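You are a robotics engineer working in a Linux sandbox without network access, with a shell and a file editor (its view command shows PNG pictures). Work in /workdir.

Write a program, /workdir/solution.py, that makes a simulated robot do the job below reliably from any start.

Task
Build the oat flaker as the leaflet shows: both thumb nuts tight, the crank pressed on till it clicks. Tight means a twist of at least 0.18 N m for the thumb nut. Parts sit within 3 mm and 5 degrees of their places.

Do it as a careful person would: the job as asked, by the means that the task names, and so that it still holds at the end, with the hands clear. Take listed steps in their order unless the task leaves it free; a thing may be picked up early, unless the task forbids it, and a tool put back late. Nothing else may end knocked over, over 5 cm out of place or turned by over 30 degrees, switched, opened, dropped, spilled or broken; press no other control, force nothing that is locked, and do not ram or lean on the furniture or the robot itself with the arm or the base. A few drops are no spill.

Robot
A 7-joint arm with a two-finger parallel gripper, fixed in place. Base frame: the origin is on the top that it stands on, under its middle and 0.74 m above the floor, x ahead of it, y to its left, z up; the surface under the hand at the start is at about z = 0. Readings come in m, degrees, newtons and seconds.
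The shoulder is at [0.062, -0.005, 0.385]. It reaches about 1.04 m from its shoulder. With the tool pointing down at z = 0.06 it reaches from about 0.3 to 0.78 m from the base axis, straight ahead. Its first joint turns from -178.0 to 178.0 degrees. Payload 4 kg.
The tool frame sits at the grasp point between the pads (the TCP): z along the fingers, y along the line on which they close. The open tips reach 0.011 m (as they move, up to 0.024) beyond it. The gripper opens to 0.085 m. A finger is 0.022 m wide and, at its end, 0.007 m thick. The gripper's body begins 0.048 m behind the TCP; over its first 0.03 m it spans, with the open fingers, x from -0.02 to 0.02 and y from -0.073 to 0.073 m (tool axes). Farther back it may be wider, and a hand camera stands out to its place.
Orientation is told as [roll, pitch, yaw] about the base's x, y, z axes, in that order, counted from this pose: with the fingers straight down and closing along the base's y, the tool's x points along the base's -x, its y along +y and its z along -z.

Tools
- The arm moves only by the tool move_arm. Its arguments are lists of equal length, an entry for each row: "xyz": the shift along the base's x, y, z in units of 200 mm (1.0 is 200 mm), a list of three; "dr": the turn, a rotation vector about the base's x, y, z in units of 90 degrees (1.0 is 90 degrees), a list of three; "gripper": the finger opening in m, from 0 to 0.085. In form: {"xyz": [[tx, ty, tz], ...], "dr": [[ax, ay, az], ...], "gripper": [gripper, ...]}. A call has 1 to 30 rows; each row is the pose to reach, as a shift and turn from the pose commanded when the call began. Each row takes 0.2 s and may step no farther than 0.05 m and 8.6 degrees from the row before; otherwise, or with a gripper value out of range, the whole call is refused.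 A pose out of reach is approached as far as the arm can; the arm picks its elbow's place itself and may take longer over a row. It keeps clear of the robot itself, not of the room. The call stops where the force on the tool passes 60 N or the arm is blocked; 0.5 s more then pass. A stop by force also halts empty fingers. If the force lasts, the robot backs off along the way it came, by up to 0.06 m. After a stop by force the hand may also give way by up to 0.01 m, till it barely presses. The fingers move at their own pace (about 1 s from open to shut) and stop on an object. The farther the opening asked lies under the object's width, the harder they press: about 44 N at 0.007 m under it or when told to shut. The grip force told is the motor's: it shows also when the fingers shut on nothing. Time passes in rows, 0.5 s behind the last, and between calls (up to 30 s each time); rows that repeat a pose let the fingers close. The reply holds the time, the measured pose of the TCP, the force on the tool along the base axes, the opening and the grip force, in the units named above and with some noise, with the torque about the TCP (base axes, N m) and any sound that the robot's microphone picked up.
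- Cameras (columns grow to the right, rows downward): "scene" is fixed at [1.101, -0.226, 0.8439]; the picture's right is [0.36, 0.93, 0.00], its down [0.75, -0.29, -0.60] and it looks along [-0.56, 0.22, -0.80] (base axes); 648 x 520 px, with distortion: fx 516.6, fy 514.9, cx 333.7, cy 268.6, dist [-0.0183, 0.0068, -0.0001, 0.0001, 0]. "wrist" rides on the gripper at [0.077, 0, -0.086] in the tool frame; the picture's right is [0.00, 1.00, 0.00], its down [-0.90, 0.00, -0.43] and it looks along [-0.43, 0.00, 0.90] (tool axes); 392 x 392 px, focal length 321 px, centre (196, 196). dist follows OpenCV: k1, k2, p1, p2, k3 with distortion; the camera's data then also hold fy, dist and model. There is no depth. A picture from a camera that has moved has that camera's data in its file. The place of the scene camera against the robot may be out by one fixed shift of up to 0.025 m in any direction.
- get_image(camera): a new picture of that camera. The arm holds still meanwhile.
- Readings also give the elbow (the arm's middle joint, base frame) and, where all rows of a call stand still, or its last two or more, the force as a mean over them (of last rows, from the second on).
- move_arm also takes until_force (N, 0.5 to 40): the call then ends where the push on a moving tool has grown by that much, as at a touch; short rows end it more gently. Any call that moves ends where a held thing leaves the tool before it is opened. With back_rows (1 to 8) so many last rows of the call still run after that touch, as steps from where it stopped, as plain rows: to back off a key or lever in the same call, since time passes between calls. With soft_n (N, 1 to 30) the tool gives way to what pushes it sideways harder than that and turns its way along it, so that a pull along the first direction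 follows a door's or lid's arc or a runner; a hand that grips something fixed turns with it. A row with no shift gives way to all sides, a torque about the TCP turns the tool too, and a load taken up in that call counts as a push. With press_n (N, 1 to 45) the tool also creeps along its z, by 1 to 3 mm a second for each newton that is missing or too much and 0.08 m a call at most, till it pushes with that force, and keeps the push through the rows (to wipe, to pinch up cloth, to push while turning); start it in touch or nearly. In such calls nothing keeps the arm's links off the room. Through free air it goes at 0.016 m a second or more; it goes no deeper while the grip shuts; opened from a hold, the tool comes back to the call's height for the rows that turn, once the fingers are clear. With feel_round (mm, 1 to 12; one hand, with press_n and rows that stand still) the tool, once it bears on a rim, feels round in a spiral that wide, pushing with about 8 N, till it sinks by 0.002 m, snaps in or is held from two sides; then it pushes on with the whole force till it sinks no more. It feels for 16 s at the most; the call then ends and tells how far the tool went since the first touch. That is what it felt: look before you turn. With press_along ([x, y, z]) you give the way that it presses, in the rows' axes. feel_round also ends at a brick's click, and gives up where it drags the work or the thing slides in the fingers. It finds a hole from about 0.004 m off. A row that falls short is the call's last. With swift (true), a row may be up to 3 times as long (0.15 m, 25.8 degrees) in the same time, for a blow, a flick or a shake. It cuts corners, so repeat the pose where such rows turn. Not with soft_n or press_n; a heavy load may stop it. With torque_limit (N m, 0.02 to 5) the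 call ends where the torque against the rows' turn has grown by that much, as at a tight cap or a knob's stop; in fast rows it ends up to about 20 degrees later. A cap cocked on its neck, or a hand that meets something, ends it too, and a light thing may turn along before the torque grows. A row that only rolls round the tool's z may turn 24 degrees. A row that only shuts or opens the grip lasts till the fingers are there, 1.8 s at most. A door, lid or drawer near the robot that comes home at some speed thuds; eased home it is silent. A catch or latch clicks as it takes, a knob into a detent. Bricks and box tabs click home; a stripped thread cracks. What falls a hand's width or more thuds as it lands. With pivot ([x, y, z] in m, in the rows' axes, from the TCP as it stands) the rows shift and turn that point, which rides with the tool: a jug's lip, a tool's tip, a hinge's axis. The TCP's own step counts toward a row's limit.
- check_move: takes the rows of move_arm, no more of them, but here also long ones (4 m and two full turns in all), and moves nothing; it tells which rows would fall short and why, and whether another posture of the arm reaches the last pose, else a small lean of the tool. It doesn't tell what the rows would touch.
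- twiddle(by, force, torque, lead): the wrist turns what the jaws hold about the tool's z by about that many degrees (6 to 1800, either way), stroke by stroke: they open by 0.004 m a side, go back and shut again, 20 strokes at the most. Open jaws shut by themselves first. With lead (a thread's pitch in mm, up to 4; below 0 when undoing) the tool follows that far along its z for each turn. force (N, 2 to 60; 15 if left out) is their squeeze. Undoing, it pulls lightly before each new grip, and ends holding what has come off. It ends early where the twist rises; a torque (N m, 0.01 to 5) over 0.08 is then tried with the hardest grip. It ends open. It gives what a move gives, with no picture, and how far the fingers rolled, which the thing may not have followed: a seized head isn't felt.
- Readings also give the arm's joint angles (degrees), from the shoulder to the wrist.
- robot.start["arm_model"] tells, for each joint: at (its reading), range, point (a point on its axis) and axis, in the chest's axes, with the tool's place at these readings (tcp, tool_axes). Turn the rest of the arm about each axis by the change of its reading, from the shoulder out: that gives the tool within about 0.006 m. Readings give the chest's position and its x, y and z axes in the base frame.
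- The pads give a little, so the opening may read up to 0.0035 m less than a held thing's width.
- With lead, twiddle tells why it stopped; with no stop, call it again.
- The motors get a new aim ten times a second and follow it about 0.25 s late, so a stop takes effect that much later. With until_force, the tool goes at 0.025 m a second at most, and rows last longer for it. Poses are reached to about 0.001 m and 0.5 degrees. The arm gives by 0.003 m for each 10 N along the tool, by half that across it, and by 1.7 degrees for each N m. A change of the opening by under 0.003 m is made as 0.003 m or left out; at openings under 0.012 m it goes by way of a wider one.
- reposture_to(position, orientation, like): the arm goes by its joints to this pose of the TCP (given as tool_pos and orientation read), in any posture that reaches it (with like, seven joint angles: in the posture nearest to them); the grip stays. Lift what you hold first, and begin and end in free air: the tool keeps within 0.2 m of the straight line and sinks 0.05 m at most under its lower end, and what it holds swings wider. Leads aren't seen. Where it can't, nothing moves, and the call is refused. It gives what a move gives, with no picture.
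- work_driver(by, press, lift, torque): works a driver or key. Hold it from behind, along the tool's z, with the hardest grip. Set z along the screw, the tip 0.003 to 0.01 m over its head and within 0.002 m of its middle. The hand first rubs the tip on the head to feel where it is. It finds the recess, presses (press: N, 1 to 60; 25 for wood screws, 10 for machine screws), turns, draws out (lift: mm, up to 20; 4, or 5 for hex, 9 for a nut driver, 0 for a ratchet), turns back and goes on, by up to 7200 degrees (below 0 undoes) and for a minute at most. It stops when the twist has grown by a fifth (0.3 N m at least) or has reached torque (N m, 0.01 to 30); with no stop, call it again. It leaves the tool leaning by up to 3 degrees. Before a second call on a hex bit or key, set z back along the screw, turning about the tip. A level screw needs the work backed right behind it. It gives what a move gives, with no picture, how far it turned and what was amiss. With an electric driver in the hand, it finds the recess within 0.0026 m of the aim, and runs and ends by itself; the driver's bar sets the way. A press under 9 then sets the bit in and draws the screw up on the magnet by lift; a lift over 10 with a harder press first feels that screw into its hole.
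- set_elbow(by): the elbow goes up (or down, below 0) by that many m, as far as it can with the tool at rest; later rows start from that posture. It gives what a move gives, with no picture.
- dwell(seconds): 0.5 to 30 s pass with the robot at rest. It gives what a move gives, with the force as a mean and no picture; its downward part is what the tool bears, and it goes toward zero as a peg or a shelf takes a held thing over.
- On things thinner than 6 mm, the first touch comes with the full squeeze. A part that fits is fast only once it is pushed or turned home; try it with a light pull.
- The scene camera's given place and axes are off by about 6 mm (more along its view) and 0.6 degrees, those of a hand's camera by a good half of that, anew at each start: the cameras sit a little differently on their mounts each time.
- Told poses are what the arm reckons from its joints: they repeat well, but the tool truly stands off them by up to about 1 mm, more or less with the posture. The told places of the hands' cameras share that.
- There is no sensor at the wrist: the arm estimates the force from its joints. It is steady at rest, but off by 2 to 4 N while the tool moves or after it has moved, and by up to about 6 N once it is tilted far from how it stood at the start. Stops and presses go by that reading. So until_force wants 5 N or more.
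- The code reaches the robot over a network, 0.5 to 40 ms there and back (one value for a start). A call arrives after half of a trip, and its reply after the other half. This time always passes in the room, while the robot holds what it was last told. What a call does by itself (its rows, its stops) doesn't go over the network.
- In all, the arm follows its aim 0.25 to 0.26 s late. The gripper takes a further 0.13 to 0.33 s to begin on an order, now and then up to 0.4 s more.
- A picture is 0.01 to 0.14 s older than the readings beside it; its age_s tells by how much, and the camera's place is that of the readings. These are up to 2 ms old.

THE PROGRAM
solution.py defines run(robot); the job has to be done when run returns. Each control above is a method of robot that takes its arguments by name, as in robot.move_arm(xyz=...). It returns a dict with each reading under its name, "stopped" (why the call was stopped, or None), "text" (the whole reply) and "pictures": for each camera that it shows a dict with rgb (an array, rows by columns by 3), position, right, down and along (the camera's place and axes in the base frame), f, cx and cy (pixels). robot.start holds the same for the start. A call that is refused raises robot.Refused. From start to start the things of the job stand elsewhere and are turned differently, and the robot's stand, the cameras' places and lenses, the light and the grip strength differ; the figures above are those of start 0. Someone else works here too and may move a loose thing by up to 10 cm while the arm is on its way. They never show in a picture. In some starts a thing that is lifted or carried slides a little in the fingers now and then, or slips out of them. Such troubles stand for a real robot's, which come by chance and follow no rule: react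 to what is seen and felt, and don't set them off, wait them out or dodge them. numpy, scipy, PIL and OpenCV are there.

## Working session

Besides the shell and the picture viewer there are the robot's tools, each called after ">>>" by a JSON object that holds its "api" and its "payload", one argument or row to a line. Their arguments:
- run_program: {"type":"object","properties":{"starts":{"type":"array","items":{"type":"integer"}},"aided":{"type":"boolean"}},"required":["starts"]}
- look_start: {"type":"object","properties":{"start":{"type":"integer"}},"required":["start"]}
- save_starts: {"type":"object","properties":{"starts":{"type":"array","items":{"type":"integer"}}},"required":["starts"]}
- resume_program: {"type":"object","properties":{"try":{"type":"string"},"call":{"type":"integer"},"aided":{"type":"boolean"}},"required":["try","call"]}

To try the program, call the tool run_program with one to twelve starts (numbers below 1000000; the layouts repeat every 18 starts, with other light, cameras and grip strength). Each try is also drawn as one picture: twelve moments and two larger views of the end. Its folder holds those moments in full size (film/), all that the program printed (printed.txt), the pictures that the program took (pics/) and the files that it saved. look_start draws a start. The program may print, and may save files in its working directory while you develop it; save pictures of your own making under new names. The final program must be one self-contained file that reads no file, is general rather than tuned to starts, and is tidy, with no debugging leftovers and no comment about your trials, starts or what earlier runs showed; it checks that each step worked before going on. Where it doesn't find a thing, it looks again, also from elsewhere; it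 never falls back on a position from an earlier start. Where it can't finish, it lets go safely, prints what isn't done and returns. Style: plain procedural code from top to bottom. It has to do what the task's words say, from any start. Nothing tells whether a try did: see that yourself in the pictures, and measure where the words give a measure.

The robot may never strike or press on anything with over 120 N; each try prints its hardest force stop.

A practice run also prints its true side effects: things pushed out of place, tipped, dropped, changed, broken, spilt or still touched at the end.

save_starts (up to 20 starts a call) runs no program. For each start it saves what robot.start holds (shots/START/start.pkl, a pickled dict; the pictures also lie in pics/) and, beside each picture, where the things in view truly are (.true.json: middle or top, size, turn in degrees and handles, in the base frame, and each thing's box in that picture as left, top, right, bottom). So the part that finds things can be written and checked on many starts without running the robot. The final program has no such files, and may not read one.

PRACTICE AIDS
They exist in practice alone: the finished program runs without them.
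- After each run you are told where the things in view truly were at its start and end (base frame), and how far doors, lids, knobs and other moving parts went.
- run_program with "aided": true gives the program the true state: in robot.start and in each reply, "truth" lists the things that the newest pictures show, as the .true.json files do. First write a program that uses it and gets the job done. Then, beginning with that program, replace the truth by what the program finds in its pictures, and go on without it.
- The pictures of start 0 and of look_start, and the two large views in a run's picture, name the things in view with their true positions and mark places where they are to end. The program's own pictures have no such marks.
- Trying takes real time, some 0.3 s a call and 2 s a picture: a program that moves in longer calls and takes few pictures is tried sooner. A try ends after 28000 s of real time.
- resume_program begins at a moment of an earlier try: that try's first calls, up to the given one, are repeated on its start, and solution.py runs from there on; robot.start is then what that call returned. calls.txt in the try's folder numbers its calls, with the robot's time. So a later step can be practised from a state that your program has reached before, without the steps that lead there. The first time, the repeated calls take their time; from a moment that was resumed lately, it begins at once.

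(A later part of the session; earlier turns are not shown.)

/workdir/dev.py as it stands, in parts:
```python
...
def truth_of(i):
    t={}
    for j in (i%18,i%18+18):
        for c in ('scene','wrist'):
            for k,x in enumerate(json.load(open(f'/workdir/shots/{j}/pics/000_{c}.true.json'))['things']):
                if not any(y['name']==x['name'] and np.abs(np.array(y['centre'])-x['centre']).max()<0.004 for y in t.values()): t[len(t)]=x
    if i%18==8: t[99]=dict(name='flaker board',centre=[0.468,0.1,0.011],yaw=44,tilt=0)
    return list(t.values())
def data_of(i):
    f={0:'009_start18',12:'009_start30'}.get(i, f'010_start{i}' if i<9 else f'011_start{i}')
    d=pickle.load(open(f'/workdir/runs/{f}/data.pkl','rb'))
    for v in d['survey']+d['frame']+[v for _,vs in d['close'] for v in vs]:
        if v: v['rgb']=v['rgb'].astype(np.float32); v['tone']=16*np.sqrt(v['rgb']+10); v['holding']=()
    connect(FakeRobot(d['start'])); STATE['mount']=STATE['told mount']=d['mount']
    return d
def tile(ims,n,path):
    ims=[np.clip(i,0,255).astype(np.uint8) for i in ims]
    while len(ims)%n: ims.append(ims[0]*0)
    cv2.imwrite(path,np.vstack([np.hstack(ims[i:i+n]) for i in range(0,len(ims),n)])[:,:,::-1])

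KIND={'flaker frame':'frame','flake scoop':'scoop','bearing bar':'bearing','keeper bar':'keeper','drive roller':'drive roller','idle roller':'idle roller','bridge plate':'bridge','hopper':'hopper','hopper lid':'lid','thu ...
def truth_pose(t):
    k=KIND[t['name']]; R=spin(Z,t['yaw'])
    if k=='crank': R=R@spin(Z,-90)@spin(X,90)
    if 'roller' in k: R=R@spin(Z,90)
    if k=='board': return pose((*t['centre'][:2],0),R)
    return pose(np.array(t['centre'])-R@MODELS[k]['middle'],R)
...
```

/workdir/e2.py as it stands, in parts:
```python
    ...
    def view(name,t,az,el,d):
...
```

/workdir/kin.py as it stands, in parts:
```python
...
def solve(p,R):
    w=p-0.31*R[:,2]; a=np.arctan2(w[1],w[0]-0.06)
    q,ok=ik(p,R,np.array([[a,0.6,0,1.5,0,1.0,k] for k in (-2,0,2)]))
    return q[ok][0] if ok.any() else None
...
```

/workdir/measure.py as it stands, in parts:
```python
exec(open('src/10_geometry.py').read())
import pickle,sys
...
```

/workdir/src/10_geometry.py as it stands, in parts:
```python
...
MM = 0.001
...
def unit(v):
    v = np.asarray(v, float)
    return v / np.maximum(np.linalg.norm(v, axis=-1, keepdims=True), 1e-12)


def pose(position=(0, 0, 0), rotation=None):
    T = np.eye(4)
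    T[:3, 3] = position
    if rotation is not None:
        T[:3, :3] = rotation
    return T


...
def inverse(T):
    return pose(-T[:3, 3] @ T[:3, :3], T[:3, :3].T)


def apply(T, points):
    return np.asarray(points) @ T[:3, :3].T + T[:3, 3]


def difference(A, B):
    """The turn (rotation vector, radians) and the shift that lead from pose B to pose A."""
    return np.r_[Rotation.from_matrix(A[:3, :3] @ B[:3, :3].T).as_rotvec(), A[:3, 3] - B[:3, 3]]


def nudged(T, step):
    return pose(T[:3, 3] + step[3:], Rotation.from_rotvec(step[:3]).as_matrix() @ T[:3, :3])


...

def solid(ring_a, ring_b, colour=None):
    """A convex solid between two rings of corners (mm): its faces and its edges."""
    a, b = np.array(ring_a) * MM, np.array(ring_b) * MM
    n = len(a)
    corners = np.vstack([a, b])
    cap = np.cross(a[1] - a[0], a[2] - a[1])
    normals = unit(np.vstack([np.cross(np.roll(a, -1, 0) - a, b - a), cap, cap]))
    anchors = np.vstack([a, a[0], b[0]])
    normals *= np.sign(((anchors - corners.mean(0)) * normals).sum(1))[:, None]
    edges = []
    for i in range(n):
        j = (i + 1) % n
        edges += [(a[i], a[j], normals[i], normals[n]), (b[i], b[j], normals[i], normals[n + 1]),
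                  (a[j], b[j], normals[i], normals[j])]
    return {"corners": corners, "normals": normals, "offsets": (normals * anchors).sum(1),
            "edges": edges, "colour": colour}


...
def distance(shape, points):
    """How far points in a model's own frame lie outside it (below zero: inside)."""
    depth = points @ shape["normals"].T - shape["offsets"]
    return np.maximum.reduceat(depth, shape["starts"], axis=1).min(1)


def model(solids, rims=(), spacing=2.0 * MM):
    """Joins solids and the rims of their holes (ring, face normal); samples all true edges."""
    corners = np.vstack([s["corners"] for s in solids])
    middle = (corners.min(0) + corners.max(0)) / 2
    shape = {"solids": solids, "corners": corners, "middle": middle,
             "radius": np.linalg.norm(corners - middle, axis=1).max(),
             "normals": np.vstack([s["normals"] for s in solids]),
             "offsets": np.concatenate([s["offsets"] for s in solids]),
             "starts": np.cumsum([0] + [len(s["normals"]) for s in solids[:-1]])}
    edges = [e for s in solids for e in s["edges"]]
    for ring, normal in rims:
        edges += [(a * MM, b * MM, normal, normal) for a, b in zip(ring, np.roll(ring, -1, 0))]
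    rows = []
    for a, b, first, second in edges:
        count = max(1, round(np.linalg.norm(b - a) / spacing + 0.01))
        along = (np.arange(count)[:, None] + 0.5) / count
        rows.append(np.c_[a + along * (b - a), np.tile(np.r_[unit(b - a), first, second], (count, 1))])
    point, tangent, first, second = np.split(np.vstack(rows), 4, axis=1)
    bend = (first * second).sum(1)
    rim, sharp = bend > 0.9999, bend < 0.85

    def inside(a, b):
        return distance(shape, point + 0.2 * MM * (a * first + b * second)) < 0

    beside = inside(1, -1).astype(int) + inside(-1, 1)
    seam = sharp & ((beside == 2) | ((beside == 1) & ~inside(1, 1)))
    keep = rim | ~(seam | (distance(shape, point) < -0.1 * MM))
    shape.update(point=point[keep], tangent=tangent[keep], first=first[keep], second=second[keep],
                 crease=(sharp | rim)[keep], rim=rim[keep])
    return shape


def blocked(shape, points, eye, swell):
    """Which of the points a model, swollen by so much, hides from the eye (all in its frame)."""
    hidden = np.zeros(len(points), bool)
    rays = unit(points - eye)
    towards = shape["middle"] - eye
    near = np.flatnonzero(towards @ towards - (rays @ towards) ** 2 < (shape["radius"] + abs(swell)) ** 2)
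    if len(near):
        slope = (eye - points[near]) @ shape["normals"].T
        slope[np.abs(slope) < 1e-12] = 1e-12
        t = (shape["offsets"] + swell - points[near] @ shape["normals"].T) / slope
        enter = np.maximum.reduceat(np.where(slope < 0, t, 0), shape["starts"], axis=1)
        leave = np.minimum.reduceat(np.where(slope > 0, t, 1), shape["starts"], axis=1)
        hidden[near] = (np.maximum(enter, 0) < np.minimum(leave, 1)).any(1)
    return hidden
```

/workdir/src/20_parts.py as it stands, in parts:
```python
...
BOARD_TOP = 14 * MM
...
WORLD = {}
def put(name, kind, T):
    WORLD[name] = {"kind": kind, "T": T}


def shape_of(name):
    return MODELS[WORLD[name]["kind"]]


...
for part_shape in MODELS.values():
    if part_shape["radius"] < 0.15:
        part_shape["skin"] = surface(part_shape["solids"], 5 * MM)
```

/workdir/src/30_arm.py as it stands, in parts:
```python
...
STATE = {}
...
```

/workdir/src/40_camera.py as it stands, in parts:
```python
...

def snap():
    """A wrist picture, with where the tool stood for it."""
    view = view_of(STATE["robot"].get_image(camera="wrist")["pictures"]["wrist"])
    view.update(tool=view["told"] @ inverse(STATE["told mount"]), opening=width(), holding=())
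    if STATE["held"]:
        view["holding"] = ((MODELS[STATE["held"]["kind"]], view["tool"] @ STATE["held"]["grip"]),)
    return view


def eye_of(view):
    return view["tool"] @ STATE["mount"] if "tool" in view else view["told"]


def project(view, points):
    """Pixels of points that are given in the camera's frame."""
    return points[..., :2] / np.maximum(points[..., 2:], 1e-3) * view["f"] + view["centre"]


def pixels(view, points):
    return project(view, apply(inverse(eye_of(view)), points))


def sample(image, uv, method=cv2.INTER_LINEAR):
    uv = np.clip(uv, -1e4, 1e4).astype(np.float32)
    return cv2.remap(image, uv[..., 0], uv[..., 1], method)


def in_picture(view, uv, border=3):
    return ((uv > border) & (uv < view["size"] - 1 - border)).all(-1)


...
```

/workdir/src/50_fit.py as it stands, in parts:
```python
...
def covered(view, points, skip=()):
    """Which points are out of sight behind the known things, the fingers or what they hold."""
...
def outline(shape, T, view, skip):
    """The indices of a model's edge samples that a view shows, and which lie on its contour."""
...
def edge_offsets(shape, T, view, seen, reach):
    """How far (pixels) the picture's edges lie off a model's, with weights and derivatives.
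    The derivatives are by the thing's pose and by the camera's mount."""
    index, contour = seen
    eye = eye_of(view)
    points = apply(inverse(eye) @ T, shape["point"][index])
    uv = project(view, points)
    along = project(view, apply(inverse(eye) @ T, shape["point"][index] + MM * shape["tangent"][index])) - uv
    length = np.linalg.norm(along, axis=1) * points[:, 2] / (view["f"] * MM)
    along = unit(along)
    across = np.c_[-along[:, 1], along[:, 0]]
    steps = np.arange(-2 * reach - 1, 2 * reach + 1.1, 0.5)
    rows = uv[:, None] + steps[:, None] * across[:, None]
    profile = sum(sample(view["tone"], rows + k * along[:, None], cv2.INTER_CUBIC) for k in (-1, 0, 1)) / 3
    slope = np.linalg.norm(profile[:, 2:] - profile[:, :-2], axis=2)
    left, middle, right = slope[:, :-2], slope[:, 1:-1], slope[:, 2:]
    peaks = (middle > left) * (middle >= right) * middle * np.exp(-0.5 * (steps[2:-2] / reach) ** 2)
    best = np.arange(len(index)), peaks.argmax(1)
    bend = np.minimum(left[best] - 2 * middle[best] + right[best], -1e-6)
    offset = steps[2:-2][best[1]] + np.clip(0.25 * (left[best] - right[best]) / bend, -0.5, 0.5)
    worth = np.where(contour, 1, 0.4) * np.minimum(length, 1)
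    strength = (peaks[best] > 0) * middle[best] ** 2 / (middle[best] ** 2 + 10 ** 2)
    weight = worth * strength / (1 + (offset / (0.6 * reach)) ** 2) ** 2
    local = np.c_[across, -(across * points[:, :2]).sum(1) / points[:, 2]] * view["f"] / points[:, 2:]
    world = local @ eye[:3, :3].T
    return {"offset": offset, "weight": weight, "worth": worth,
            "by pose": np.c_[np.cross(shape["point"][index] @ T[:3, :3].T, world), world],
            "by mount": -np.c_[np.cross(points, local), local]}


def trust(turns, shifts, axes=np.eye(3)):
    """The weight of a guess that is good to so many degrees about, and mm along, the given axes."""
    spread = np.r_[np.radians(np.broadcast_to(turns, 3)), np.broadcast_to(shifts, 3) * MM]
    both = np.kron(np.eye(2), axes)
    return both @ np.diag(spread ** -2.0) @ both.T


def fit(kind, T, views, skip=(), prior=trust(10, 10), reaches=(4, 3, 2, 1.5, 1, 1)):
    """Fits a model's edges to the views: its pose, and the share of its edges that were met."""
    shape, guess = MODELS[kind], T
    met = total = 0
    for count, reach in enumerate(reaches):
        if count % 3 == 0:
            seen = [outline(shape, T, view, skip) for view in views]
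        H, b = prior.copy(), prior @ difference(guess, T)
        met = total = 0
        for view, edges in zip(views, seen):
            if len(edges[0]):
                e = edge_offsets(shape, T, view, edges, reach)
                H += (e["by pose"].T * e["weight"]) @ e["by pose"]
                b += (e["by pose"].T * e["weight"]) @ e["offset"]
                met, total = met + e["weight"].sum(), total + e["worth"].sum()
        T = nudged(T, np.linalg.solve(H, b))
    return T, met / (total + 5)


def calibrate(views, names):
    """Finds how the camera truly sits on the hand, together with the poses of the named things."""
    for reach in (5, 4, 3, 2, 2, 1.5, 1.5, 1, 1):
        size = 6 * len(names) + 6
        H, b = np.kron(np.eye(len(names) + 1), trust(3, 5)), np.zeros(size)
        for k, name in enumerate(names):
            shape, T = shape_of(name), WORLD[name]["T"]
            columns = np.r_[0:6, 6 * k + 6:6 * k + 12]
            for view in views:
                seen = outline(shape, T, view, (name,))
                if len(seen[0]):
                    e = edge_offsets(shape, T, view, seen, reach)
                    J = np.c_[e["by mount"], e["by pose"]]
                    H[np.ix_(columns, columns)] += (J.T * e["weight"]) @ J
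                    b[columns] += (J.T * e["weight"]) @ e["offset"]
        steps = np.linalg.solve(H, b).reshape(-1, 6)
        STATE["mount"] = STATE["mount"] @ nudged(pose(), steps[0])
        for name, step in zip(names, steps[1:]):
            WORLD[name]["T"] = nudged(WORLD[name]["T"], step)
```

View /workdir/tmp/a.png

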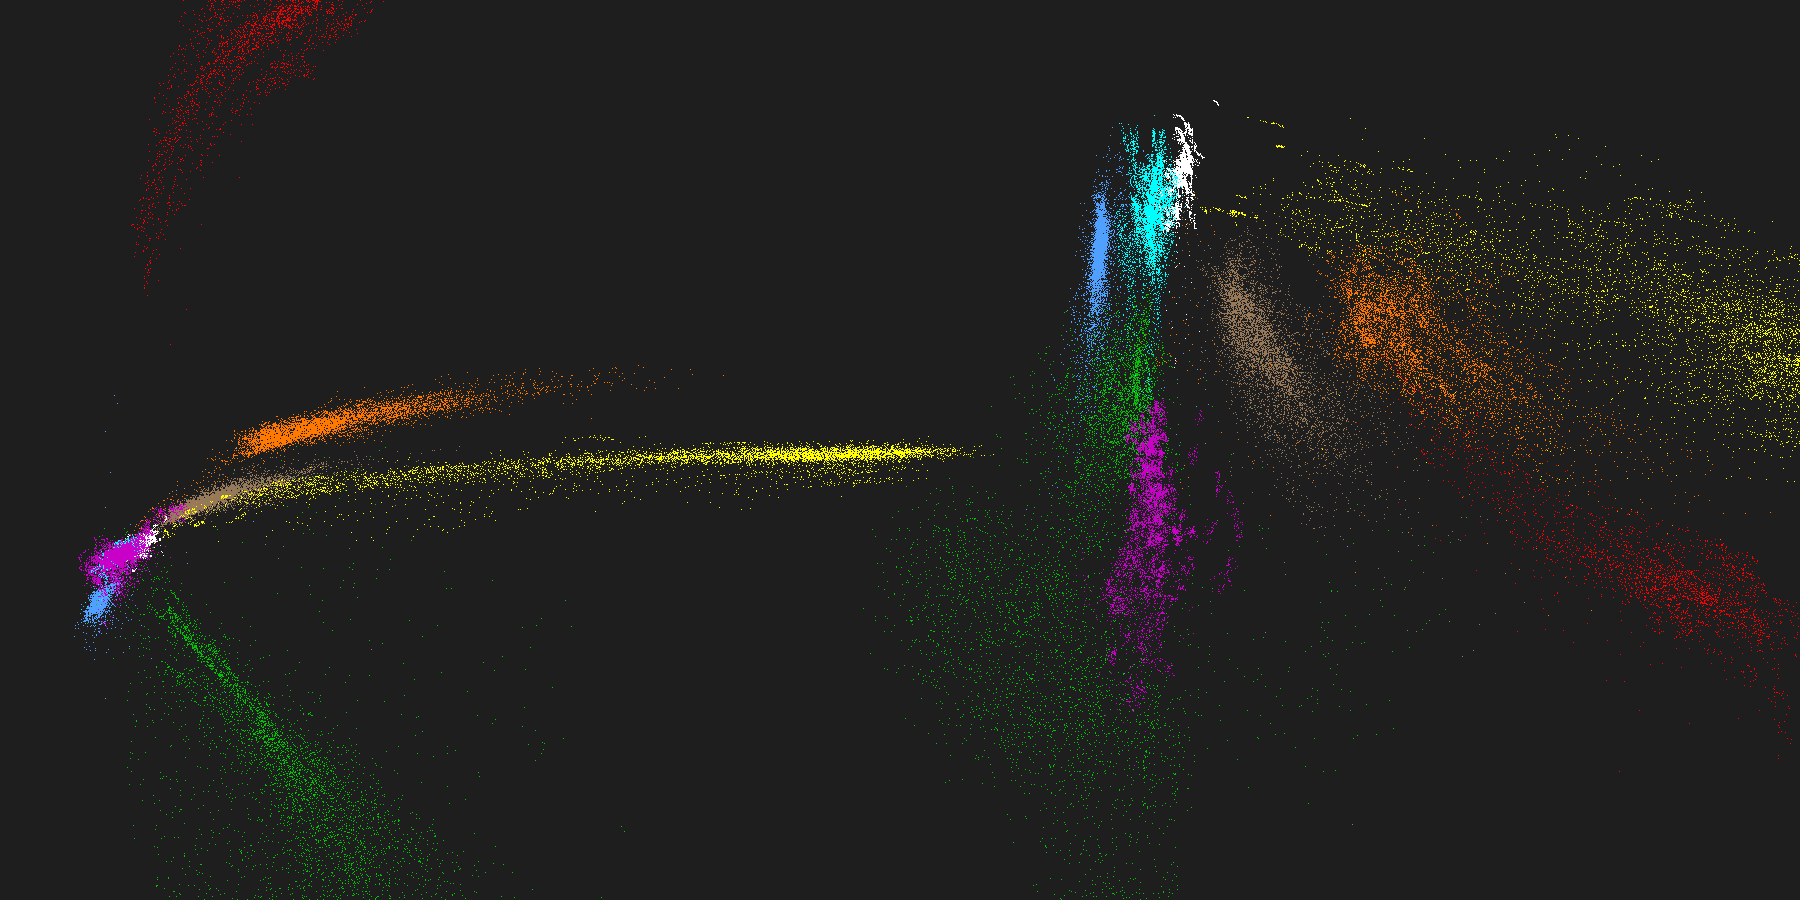

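```bash
cd /workdir && python - <<'E'
s=open('src/10_geometry.py').read()
s=s.replace('''def solid(ring_a, ring_b, colour=None):''','''COLOURS = ["wood", "brass", "green", "red", "white", "steel", "black", "board"]


def solid(ring_a, ring_b, colour="black"):''').replace('colour=None','colour="black"')
s=s.replace('''"edges": edges, "colour": colour}''','''"edges": edges, "colour": COLOURS.index(colour)}''')
s=s.replace('''    edges = [e for s in solids for e in s["edges"]]
    for ring, normal in rims:
        edges += [(a * MM, b * MM, normal, normal) for a, b in zip(ring, np.roll(ring, -1, 0))]
    rows = []
    for a, b, first, second in edges:''','''    edges = [e + (s["colour"],) for s in solids for e in s["edges"]]
    for ring, normal in rims:
        edges += [(a * MM, b * MM, normal, normal, 0) for a, b in zip(ring, np.roll(ring, -1, 0))]
    rows = []
    for a, b, first, second, colour in edges:''')
s=s.replace("np.r_[unit(b - a), first, second], (count, 1))])\n    point, tangent, first, second = np.split(np.vstack(rows), 4, axis=1)","np.r_[unit(b - a), first, second, colour], (count, 1))])\n    point, tangent, first, second, colour = np.split(np.vstack(rows), [3, 6, 9, 12], axis=1)")
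s=s.replace("crease=(sharp | rim)[keep], rim=rim[keep])","crease=(sharp | rim)[keep], rim=rim[keep], colour=colour[keep, 0])")
s=s.replace('''def blocked(shape''','''def patches(shape, count=150):
    """Equal patches of a model's outer faces: their middles, area vectors and colours."""
    rows = []
    for s in shape["solids"]:
        a, b = np.split(s["corners"], 2)
        for i in range(len(a)):
            j = (i + 1) % len(a)
            for corners, face in (((a[i], a[j], b[i]), i), ((b[i], b[j], a[j]), i),
                                  ((a[i], a[j], a.mean(0)), -2), ((b[i], b[j], b.mean(0)), -1)):
                rows.append(np.r_[np.ravel(corners), s["normals"][face], s["colour"]])
    rows = np.array(rows)
    rows = rows[np.lexsort(np.round(rows[:, 9:12], 1).T)]
    area = np.cumsum(np.linalg.norm(np.cross(rows[:, 3:6] - rows[:, :3], rows[:, 6:9] - rows[:, :3]), axis=1)) / 2
    rows = rows[np.searchsorted(area, (np.arange(count) + 0.5) / count * area[-1])]
    u, v = ((np.arange(count)[:, None] + 0.5) * (0.7548777, 0.5698403) % 1).T[..., None]
    u, v = np.where(u + v > 1, 1 - u, u), np.where(u + v > 1, 1 - v, v)
    points = rows[:, :3] * (1 - u - v) + rows[:, 3:6] * u + rows[:, 6:9] * v
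    outer = distance(shape, points + 0.3 * MM * rows[:, 9:12]) > 0
    return points[outer], rows[outer, 9:12] * area[-1] / count, rows[outer, 12].astype(int)


def blocked(shape''')
open('src/10_geometry.py','w').write(s)
s=open('src/20_parts.py').read()
s=s.replace('''    if part_shape["radius"] < 0.15:
''','''    part_shape["patches"] = patches(part_shape, 150 if part_shape["radius"] < 0.08 else 400)
    if part_shape["radius"] < 0.15:
''')
open('src/20_parts.py','w').write(s)

s=open('src/40_camera.py').read()
s=s.replace('''def snap():''','''def ramp(value, zero, one):
    return np.clip((value - zero) / (one - zero), 0, 1)


def sort_colours(view):
    """How well each pixel suits each colour, judged against the board's blue; one map below the other."""
    grid = np.mgrid[-0.39:0.39:80j, -0.1:0.1:20j, BOARD_TOP:BOARD_TOP:1j].reshape(3, -1).T
    grid = apply(WORLD["board"]["T"], grid)
    grid = grid[in_picture(view, pixels(view, grid))]
    tones = np.log(view["rgb"] + 10)
    found = np.zeros((0, 3))
    if len(grid):
        found = sample(tones, pixels(view, grid)[None])[0][~covered(view, grid, ("board",))]
    known = STATE.setdefault("board tones", [])
    if known:
        usual = np.median(known, axis=0)
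        found = found[np.abs(found[:, 0] - found[:, 2] - usual[0] + usual[2]) < 0.1]
    elif len(found):
        found = found[found[:, 0] - found[:, 2] <= np.percentile(found[:, 0] - found[:, 2], 75)]
    if len(found) >= 15:
        known.append(np.median(found, axis=0))
    red, light, blue = (tones - (known[-1] if len(found) >= 15 else np.median(known, axis=0))).transpose(2, 0, 1)
    orange, yellow, warm = red - light, light - blue, red - blue
    green = ramp(yellow - orange, 0.07, 0.2) * ramp(orange, 0.16, 0.08)
    woody = ramp(orange - 0.1 * yellow, 0.28, 0.34)
    grey = ramp(warm, 0.44, 0.34) * (1 - green)
    maps = {"wood": woody * ramp(orange, 0.85, 0.7),
            "brass": (1 - woody) * ramp(orange, 0.1, 0.2) * ramp(warm, 0.33, 0.43) * ramp(light + warm, 0.42, 0.68),
            "green": green,
            "red": ramp(orange, 0.68, 0.9),
            "white": grey * ramp(warm, 0.1, 0.19) * ramp(light, -0.6, -0.25),
            "steel": grey * ramp(warm, 0.04, 0.11) * ramp(light, -0.9, -0.5),
            "black": ramp(warm, 0.52, 0.38) * (1 - green) * ramp(light - 2 * np.clip(warm, -0.05, 0.1), -0.55, -0.85),
            "board": ramp(warm, 0.16, 0.06) * (1 - green) * ramp(light, -1.2, -0.8)}
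    view["colours"] = np.vstack([maps[name] for name in COLOURS]).astype(np.float32)


def snap():''')
s=s.replace('''view["tool"] @ STATE["held"]["grip"]),)
''','''view["tool"] @ STATE["held"]["grip"]),)
    sort_colours(view)
''')
open('src/40_camera.py','w').write(s)

s=open('src/50_fit.py').read()
s=s.replace('''    across = np.c_[-along[:, 1], along[:, 0]]
''','''    across = np.c_[-along[:, 1], along[:, 0]]
    outward = shape["point"][index] + MM * (shape["first"][index] + shape["second"][index])
    across[((project(view, apply(inverse(eye) @ T, outward)) - uv) * across).sum(1) < 0] *= -1
''')
s=s.replace('''    best = np.arange(len(index)), peaks.argmax(1)
''','''    suits = np.ones_like(peaks)
    if reach > 1.5:
        rows = np.clip(rows[:, 2:-2], 3, view["size"] - 4) + shape["colour"][index, None, None] * (0, view["size"][1])
        inner, outer = [sample(view["colours"], rows + side * across[:, None]) for side in (-2.5, 2.5)]
        suits = 0.1 + np.clip(inner - outer, 0, 0.9) * (contour & ~shape["rim"][index])[:, None]
    best = np.arange(len(index)), (peaks * suits).argmax(1)
''')
s=s.replace("weight = worth * strength / (1","weight = worth * strength * suits[best] / (1")
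s=s.replace("for reach in (5, 4, 3, 2, 2, 1.5, 1.5, 1, 1):","for reach in (8, 6, 5, 4, 3, 3, 2, 2, 1.5, 1.5, 1.5, 1, 1, 1):")
s=s.replace("reaches=(4, 3, 2, 1.5, 1, 1)","reaches=(6, 4, 3, 2, 2, 1.5, 1.5, 1, 1)")
open('src/50_fit.py','w').write(s)
s=open('dev.py').read()
s=s.replace("STATE['told mount']=d['mount']\n","STATE['told mount']=d['mount']\n    put('board','board',d['board'])\n    for v in d['survey']+d['frame']+[v for _,vs in d['close'] for v in vs]: sort_colours(v)\n")
s+='''
def classes(v):
    C=np.array([(255,120,0),(255,255,0),(0,200,0),(255,0,0),(200,200,200),(0,80,80),(200,0,200),(20,40,110)],float)
    return np.einsum('chw,ck->hwk',v['colours'].reshape(8,392,392),C)
'''
open('dev.py','w').write(s)
E
cat > t1.py <<'E'
exec(open('dev.py').read())
out={}; ims=[]
for i in range(18):
    d=data_of(i); t0=time.time()
    names=[]
    for k,t in enumerate(truth_of(i)):
        kind=KIND[t['name']]
        if kind=='leaflet': continue
        n=kind if kind in('frame','board') else f'{kind} {k}'
        put(n,kind,truth_pose(t))
        if t['tilt']<5 or kind in('crank','idle roller','drive roller'): names.append(n)
    views=d['survey']+d['frame']
    calibrate(views,[n for n in names if n!='board'])
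    m1=STATE['mount']; t1=time.time()-t0
    sup={n:fit(WORLD[n]['kind'],WORLD[n]['T'],views,(n,))[1] for n in names}
    out[i]=(m1,{n:dict(WORLD[n]) for n in names if sup[n]>0.3})
    STATE['mount']=d['mount']
    calibrate(d['frame'],['frame'])
    print(i,'mount',np.round(difference(inverse(d['mount'])@m1,pose())*[57.3,57.3,57.3,1e3,1e3,1e3],2),'frame only',np.round(difference(inverse(m1)@STATE['mount'],pose())*[57.3,57.3,57.3,1e3,1e3,1e3],2),'%.1fs'%t1)
    print('   ',' '.join(f'{n[:3]}{s:.2f}' for n,s in sup.items()))
    if i in (0,3,6,7,9,16): ims+=[classes(d['survey'][k]) for k in (1,3)]
pickle.dump(out,open('tmp/gt.pkl','wb'))
tile(ims,4,'tmp/a.png')
E
python t1.py
```

```text
0 mount [-0.12  0.39 -0.27 -2.24  0.3  -2.74] frame only [ 0.03  0.32 -0.03 -1.43  0.65 -0.87] 4.1s
    fra0.53 sco0.44 kee0.79 bea0.67 dri0.49 idl0.43 bri0.66 lid0.51 nut0.56 cra0.53 boa0.82
1 mount [ 0.05  0.02  0.1  -2.31 -2.8   0.26] frame only [ 0.54  0.22  0.66 -1.36  2.51 -1.32] 4.7s
    fra0.43 sco0.35 bea0.57 kee0.60 kee0.64 dri0.42 idl0.43 bri0.52 hop0.48 lid0.45 nut0.46 nut0.44 cra0.38 boa0.79
2 mount [ 0.01  0.49 -0.17 -2.01 -2.99 -5.24] frame only [ 0.    0.09 -0.18 -0.64  0.24 -1.11] 5.3s
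    fra0.33 sco0.26 bea0.38 kee0.39 bea0.40 kee0.37 dri0.33 idl0.26 bri0.41 hop0.36 lid0.39 nut0.33 nut0.24 cra0.34 boa0.66
3 mount [ 0.01 -0.06  0.23 -1.39 -2.1  -1.62] frame only [ 0.44  0.08  0.21 -0.62  2.07 -0.82] 4.8s
    fra0.51 sco0.51 bea0.60 kee0.71 kee0.73 dri0.53 idl0.45 bri0.60 hop0.65 lid0.42 nut0.55 cra0.41 boa0.74
4 mount [-0.34 -0.44 -0.1  -3.88  0.05 -6.99] frame only [ 0.25  0.54 -0.29 -2.29  1.18 -0.7 ] 4.9s
    fra0.36 sco0.35 bea0.45 kee0.47 bea0.46 kee0.46 dri0.34 idl0.25 bri0.42 hop0.40 lid0.37 nut0.39 nut0.28 cra0.32 boa0.62
5 mount [ 0.33  0.11  0.07 -1.51  1.06 -6.66] frame only [ 0.26  0.72 -0.47 -2.74  1.09 -0.49] 4.0s
    fra0.45 sco0.37 bea0.45 dri0.31 idl0.34 bri0.48 hop0.53 lid0.53 nut0.41 cra0.31 boa0.76
6 mount [-0.42 -0.44 -0.01 -2.49 -0.47  2.72] frame only [ 0.02 -0.66  0.02  3.06  1.39 -0.69] 4.7s
    fra0.39 sco0.40 bea0.45 kee0.62 bea0.39 dri0.37 idl0.44 bri0.51 hop0.50 lid0.41 nut0.47 cra0.40 boa0.65
7 mount [ 0.39 -0.14 -0.26 -2.31  0.35  3.35] frame only [ 0.13  0.08  0.12 -0.63  0.89 -1.21] 4.8s
    fra0.41 sco0.30 bea0.48 kee0.53 bea0.47 kee0.55 dri0.41 idl0.31 bri0.49 hop0.46 lid0.41 nut0.36 cra0.39 boa0.75
8 mount [-0.19  0.48  0.3  -2.36  2.79  1.02] frame only [ 0.38  0.19  0.18 -1.09  1.89 -0.96] 4.6s
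    fra0.41 sco0.38 bea0.50 kee0.48 bea0.47 kee0.47 dri0.40 idl0.29 bri0.50 hop0.43 nut0.48 nut0.47 cra0.34 boa0.85
9 mount [ 0.01  0.15 -0.16 -1.98  1.7   3.96] frame only [-0.06  0.25 -0.33 -1.07  0.03 -1.18] 5.3s
    fra0.31 sco0.30 bea0.30 kee0.35 bea0.38 kee0.39 dri0.30 idl0.22 bri0.38 hop0.29 nut0.28 nut0.26 cra0.25 boa0.62
10 mount [ 0.11  0.42  0.17  0.7  -0.58  3.47] frame only [ 0.27 -0.42 -0.24  2.47  1.55 -1.47] 4.8s
    fra0.35 sco0.34 bea0.42 kee0.51 bea0.41 kee0.40 dri0.42 idl0.30 bri0.46 hop0.37 lid0.33 nut0.35 cra0.33 boa0.67
11 mount [ 0.41 -0.03 -0.06  1.04 -3.18  1.11] frame only [ 0.14  0.42 -0.2  -2.06  0.95 -1.56] 4.7s
    fra0.42 sco0.35 bea0.46 kee0.34 bea0.43 kee0.43 dri0.51 idl0.40 bri0.51 hop0.32 nut0.42 cra0.40 boa0.74
12 mount [-0.02 -0.07  0.05  1.87  1.85  2.16] frame only [ 0.28  0.34  0.31 -1.84  1.23 -0.18] 5.1s
    fra0.41 sco0.40 bea0.51 kee0.58 kee0.58 dri0.36 idl0.37 bri0.49 hop0.47 lid0.40 nut0.43 nut0.44 cra0.49 boa0.61
13 mount [ 0.01  0.04  0.12 -4.52  1.97 -5.76] frame only [-0.13 -1.    0.46  4.11 -0.42 -1.47] 4.5s
    fra0.42 sco0.39 bea0.52 kee0.60 bea0.51 kee0.60 dri0.41 idl0.33 bri0.46 hop0.54 lid0.47 cra0.46 boa0.66
14 mount [ 0.28  0.06 -0.04 -1.46 -2.86  8.99] frame only [ 0.49 -0.05  0.24  0.88  1.31  0.01] 4.7s
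    fra0.37 sco0.31 bea0.39 bea0.34 kee0.46 dri0.40 idl0.33 bri0.50 hop0.45 lid0.43 nut0.35 nut0.34 cra0.32 boa0.71
15 mount [ 0.04 -0.12  0.12  0.44  0.17 -4.1 ] frame only [ 0.05 -0.24  0.43  1.19  0.11 -0.52] 5.3s
    fra0.40 sco0.38 bea0.51 kee0.55 bea0.48 kee0.53 dri0.45 idl0.36 bri0.50 hop0.51 lid0.45 nut0.42 nut0.42 cra0.36 boa0.69
16 mount [-0.21  0.04 -0.24  2.79  0.84 -4.53] frame only [ 0.2   0.12  0.13 -1.    1.16 -0.58] 5.1s
    fra0.42 sco0.41 bea0.51 kee0.50 bea0.50 kee0.53 dri0.44 idl0.35 bri0.55 hop0.50 lid0.54 nut0.41 cra0.37 boa0.62
17 mount [ 0.21 -0.12 -0.17  4.57 -2.73 -6.61] frame only [ 0.12  0.75 -0.37 -3.49  1.13 -1.69] 5.4s
    fra0.43 sco0.36 bea0.43 kee0.54 bea0.55 kee0.62 dri0.51 idl0.30 bri0.53 hop0.49 nut0.40 nut0.42 cra0.47 boa0.78
```

```bash
cd /workdir && cat > t2.py <<'E'
exec(open('dev.py').read())
import sys
gt=pickle.load(open('tmp/gt.pkl','rb'))
for i in (1,3,5,13,15,17):
    d=data_of(i); STATE['mount']=gt[i][0]; WORLD.update(gt[i][1])
    views=d['survey']+d['frame']+[v for _,vs in d['close'] for v in vs]
    names=[n for n in gt[i][1] if n!='board']
    for v in views: v['t0']=v['tool'].copy()
    N=7+6*len(views)+6*len(names)
    for it,reach in enumerate((2,2,1.5,1.5,1.5,1,1,1,1,1)):
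        H=np.zeros((N,N)); b=np.zeros(N); res=[]
        H[:6,:6]=trust(3,5); H[6,6]=1/0.02**2
        for j,v in enumerate(views):
            c=7+6*j; P=trust(0.1,0.6); H[c:c+6,c:c+6]+=P; b[c:c+6]+=P@difference(v['t0'],v['tool'])
        for k,n in enumerate(names):
            c=7+6*len(views)+6*k; H[c:c+6,c:c+6]+=trust(3,5); sh,T=shape_of(n),WORLD[n]['T']
            for j,v in enumerate(views):
                seen=outline(sh,T,v,(n,))
                if len(seen[0])<5: continue
                e=edge_offsets(sh,T,v,seen,reach)
                W=apply(T,sh['point'][seen[0]]); gw=e['by pose'][:,3:]
                Pc=apply(inverse(eye_of(v)),W); loc=-e['by mount'][:,3:]
                J=np.c_[e['by mount'],(loc[:,:2]*Pc[:,:2]).sum(1),-np.cross(W-v['tool'][:3,3],gw),-gw,e['by pose']]
                cols=np.r_[0:7,7+6*j:13+6*j,c:c+6]
                H[np.ix_(cols,cols)]+=(J.T*e['weight'])@J; b[cols]+=(J.T*e['weight'])@e['offset']; res.append(e['offset'][e['weight']>0.2])
        x=np.linalg.solve(H,b)
        STATE['mount']=STATE['mount']@nudged(pose(),x[:6])
        for j,v in enumerate(views): v['f']*=1+x[6]; v['tool']=nudged(v['tool'],x[7+6*j:13+6*j])
        for k,n in enumerate(names): c=7+6*len(views)+6*k; WORLD[n]['T']=nudged(WORLD[n]['T'],x[c:c+6])
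    D=np.array([difference(v['tool'],v['t0']) for v in views])*[57.3,57.3,57.3,1e3,1e3,1e3]
    print(i,'f',round(views[0]['f'],2),'mount',np.round(difference(inverse(d['mount'])@STATE['mount'],pose())*[57.3,57.3,57.3,1e3,1e3,1e3],2),'res',np.round(np.median(np.abs(np.concatenate(res))),3),np.round(np.mean(np.concatenate(res)),3),'rms',np.round(D.std(0),2))
    if i in (13,): print(np.round(D,2))
E
python t2.py
```

```text
1 f 320.01 mount [ 0.07  0.11  0.1  -2.92 -3.33  1.06] res 0.184 -0.038 rms [0.05 0.07 0.04 0.49 0.47 0.26]
3 f 320.5 mount [-0.01 -0.05  0.24 -0.76 -2.37 -0.94] res 0.154 -0.035 rms [0.06 0.04 0.03 0.24 0.54 0.23]
5 f 319.88 mount [ 0.38  0.1   0.09 -1.05  1.16 -5.61] res 0.193 -0.032 rms [0.05 0.03 0.03 0.26 0.5  0.26]
13 f 321.27 mount [ 0.05 -0.04  0.13 -4.73  1.61 -5.6 ] res 0.18 -0.025 rms [0.06 0.05 0.04 0.43 0.47 0.29]
[[ 0.07  0.05 -0.01 -0.37  0.58  0.23]
 [ 0.15  0.12  0.06 -0.35  0.95  0.11]
 [ 0.11  0.05  0.05 -0.11  0.4   0.04]
 [ 0.04  0.03 -0.05  0.07  0.33 -0.14]
 [ 0.03 -0.02 -0.01 -0.    0.01  0.13]
 [-0.11 -0.08 -0.03  0.16 -0.43  0.31]
 [-0.06 -0.04 -0.02  0.28 -0.14  0.02]
 [-0.02 -0.07  0.01  0.11  0.32 -0.12]
 [ 0.01 -0.08 -0.02 -0.08 -0.11  0.59]
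 [-0.06  0.01 -0.03  0.34 -1.12  0.26]
 [-0.08  0.01 -0.05  0.15 -0.27  0.01]
 [-0.03 -0.07  0.08  0.45 -0.8  -0.36]
 [-0.01  0.03  0.04  0.47 -0.5  -0.64]
 [ 0.01 -0.01  0.05  0.73  0.04 -0.06]
 [-0.   -0.    0.02  0.1   0.01  0.03]
 [-0.    0.02 -0.03 -0.47  0.24  0.22]
 [ 0.02 -0.04 -0.04  0.28  0.21 -0.36]
 [ 0.05  0.07 -0.07 -1.13  0.16 -0.49]
 [-0.    0.01  0.02 -0.62  0.1   0.22]]
15 f 319.57 mount [-0.   -0.08  0.19 -0.23 -0.87 -2.42] res 0.195 -0.019 rms [0.04 0.05 0.04 0.45 0.31 0.37]
17 f 319.05 mount [ 0.19  0.01 -0.17  4.41 -3.44 -4.44] res 0.193 -0.015 rms [0.05 0.04 0.03 0.33 0.42 0.46]
```

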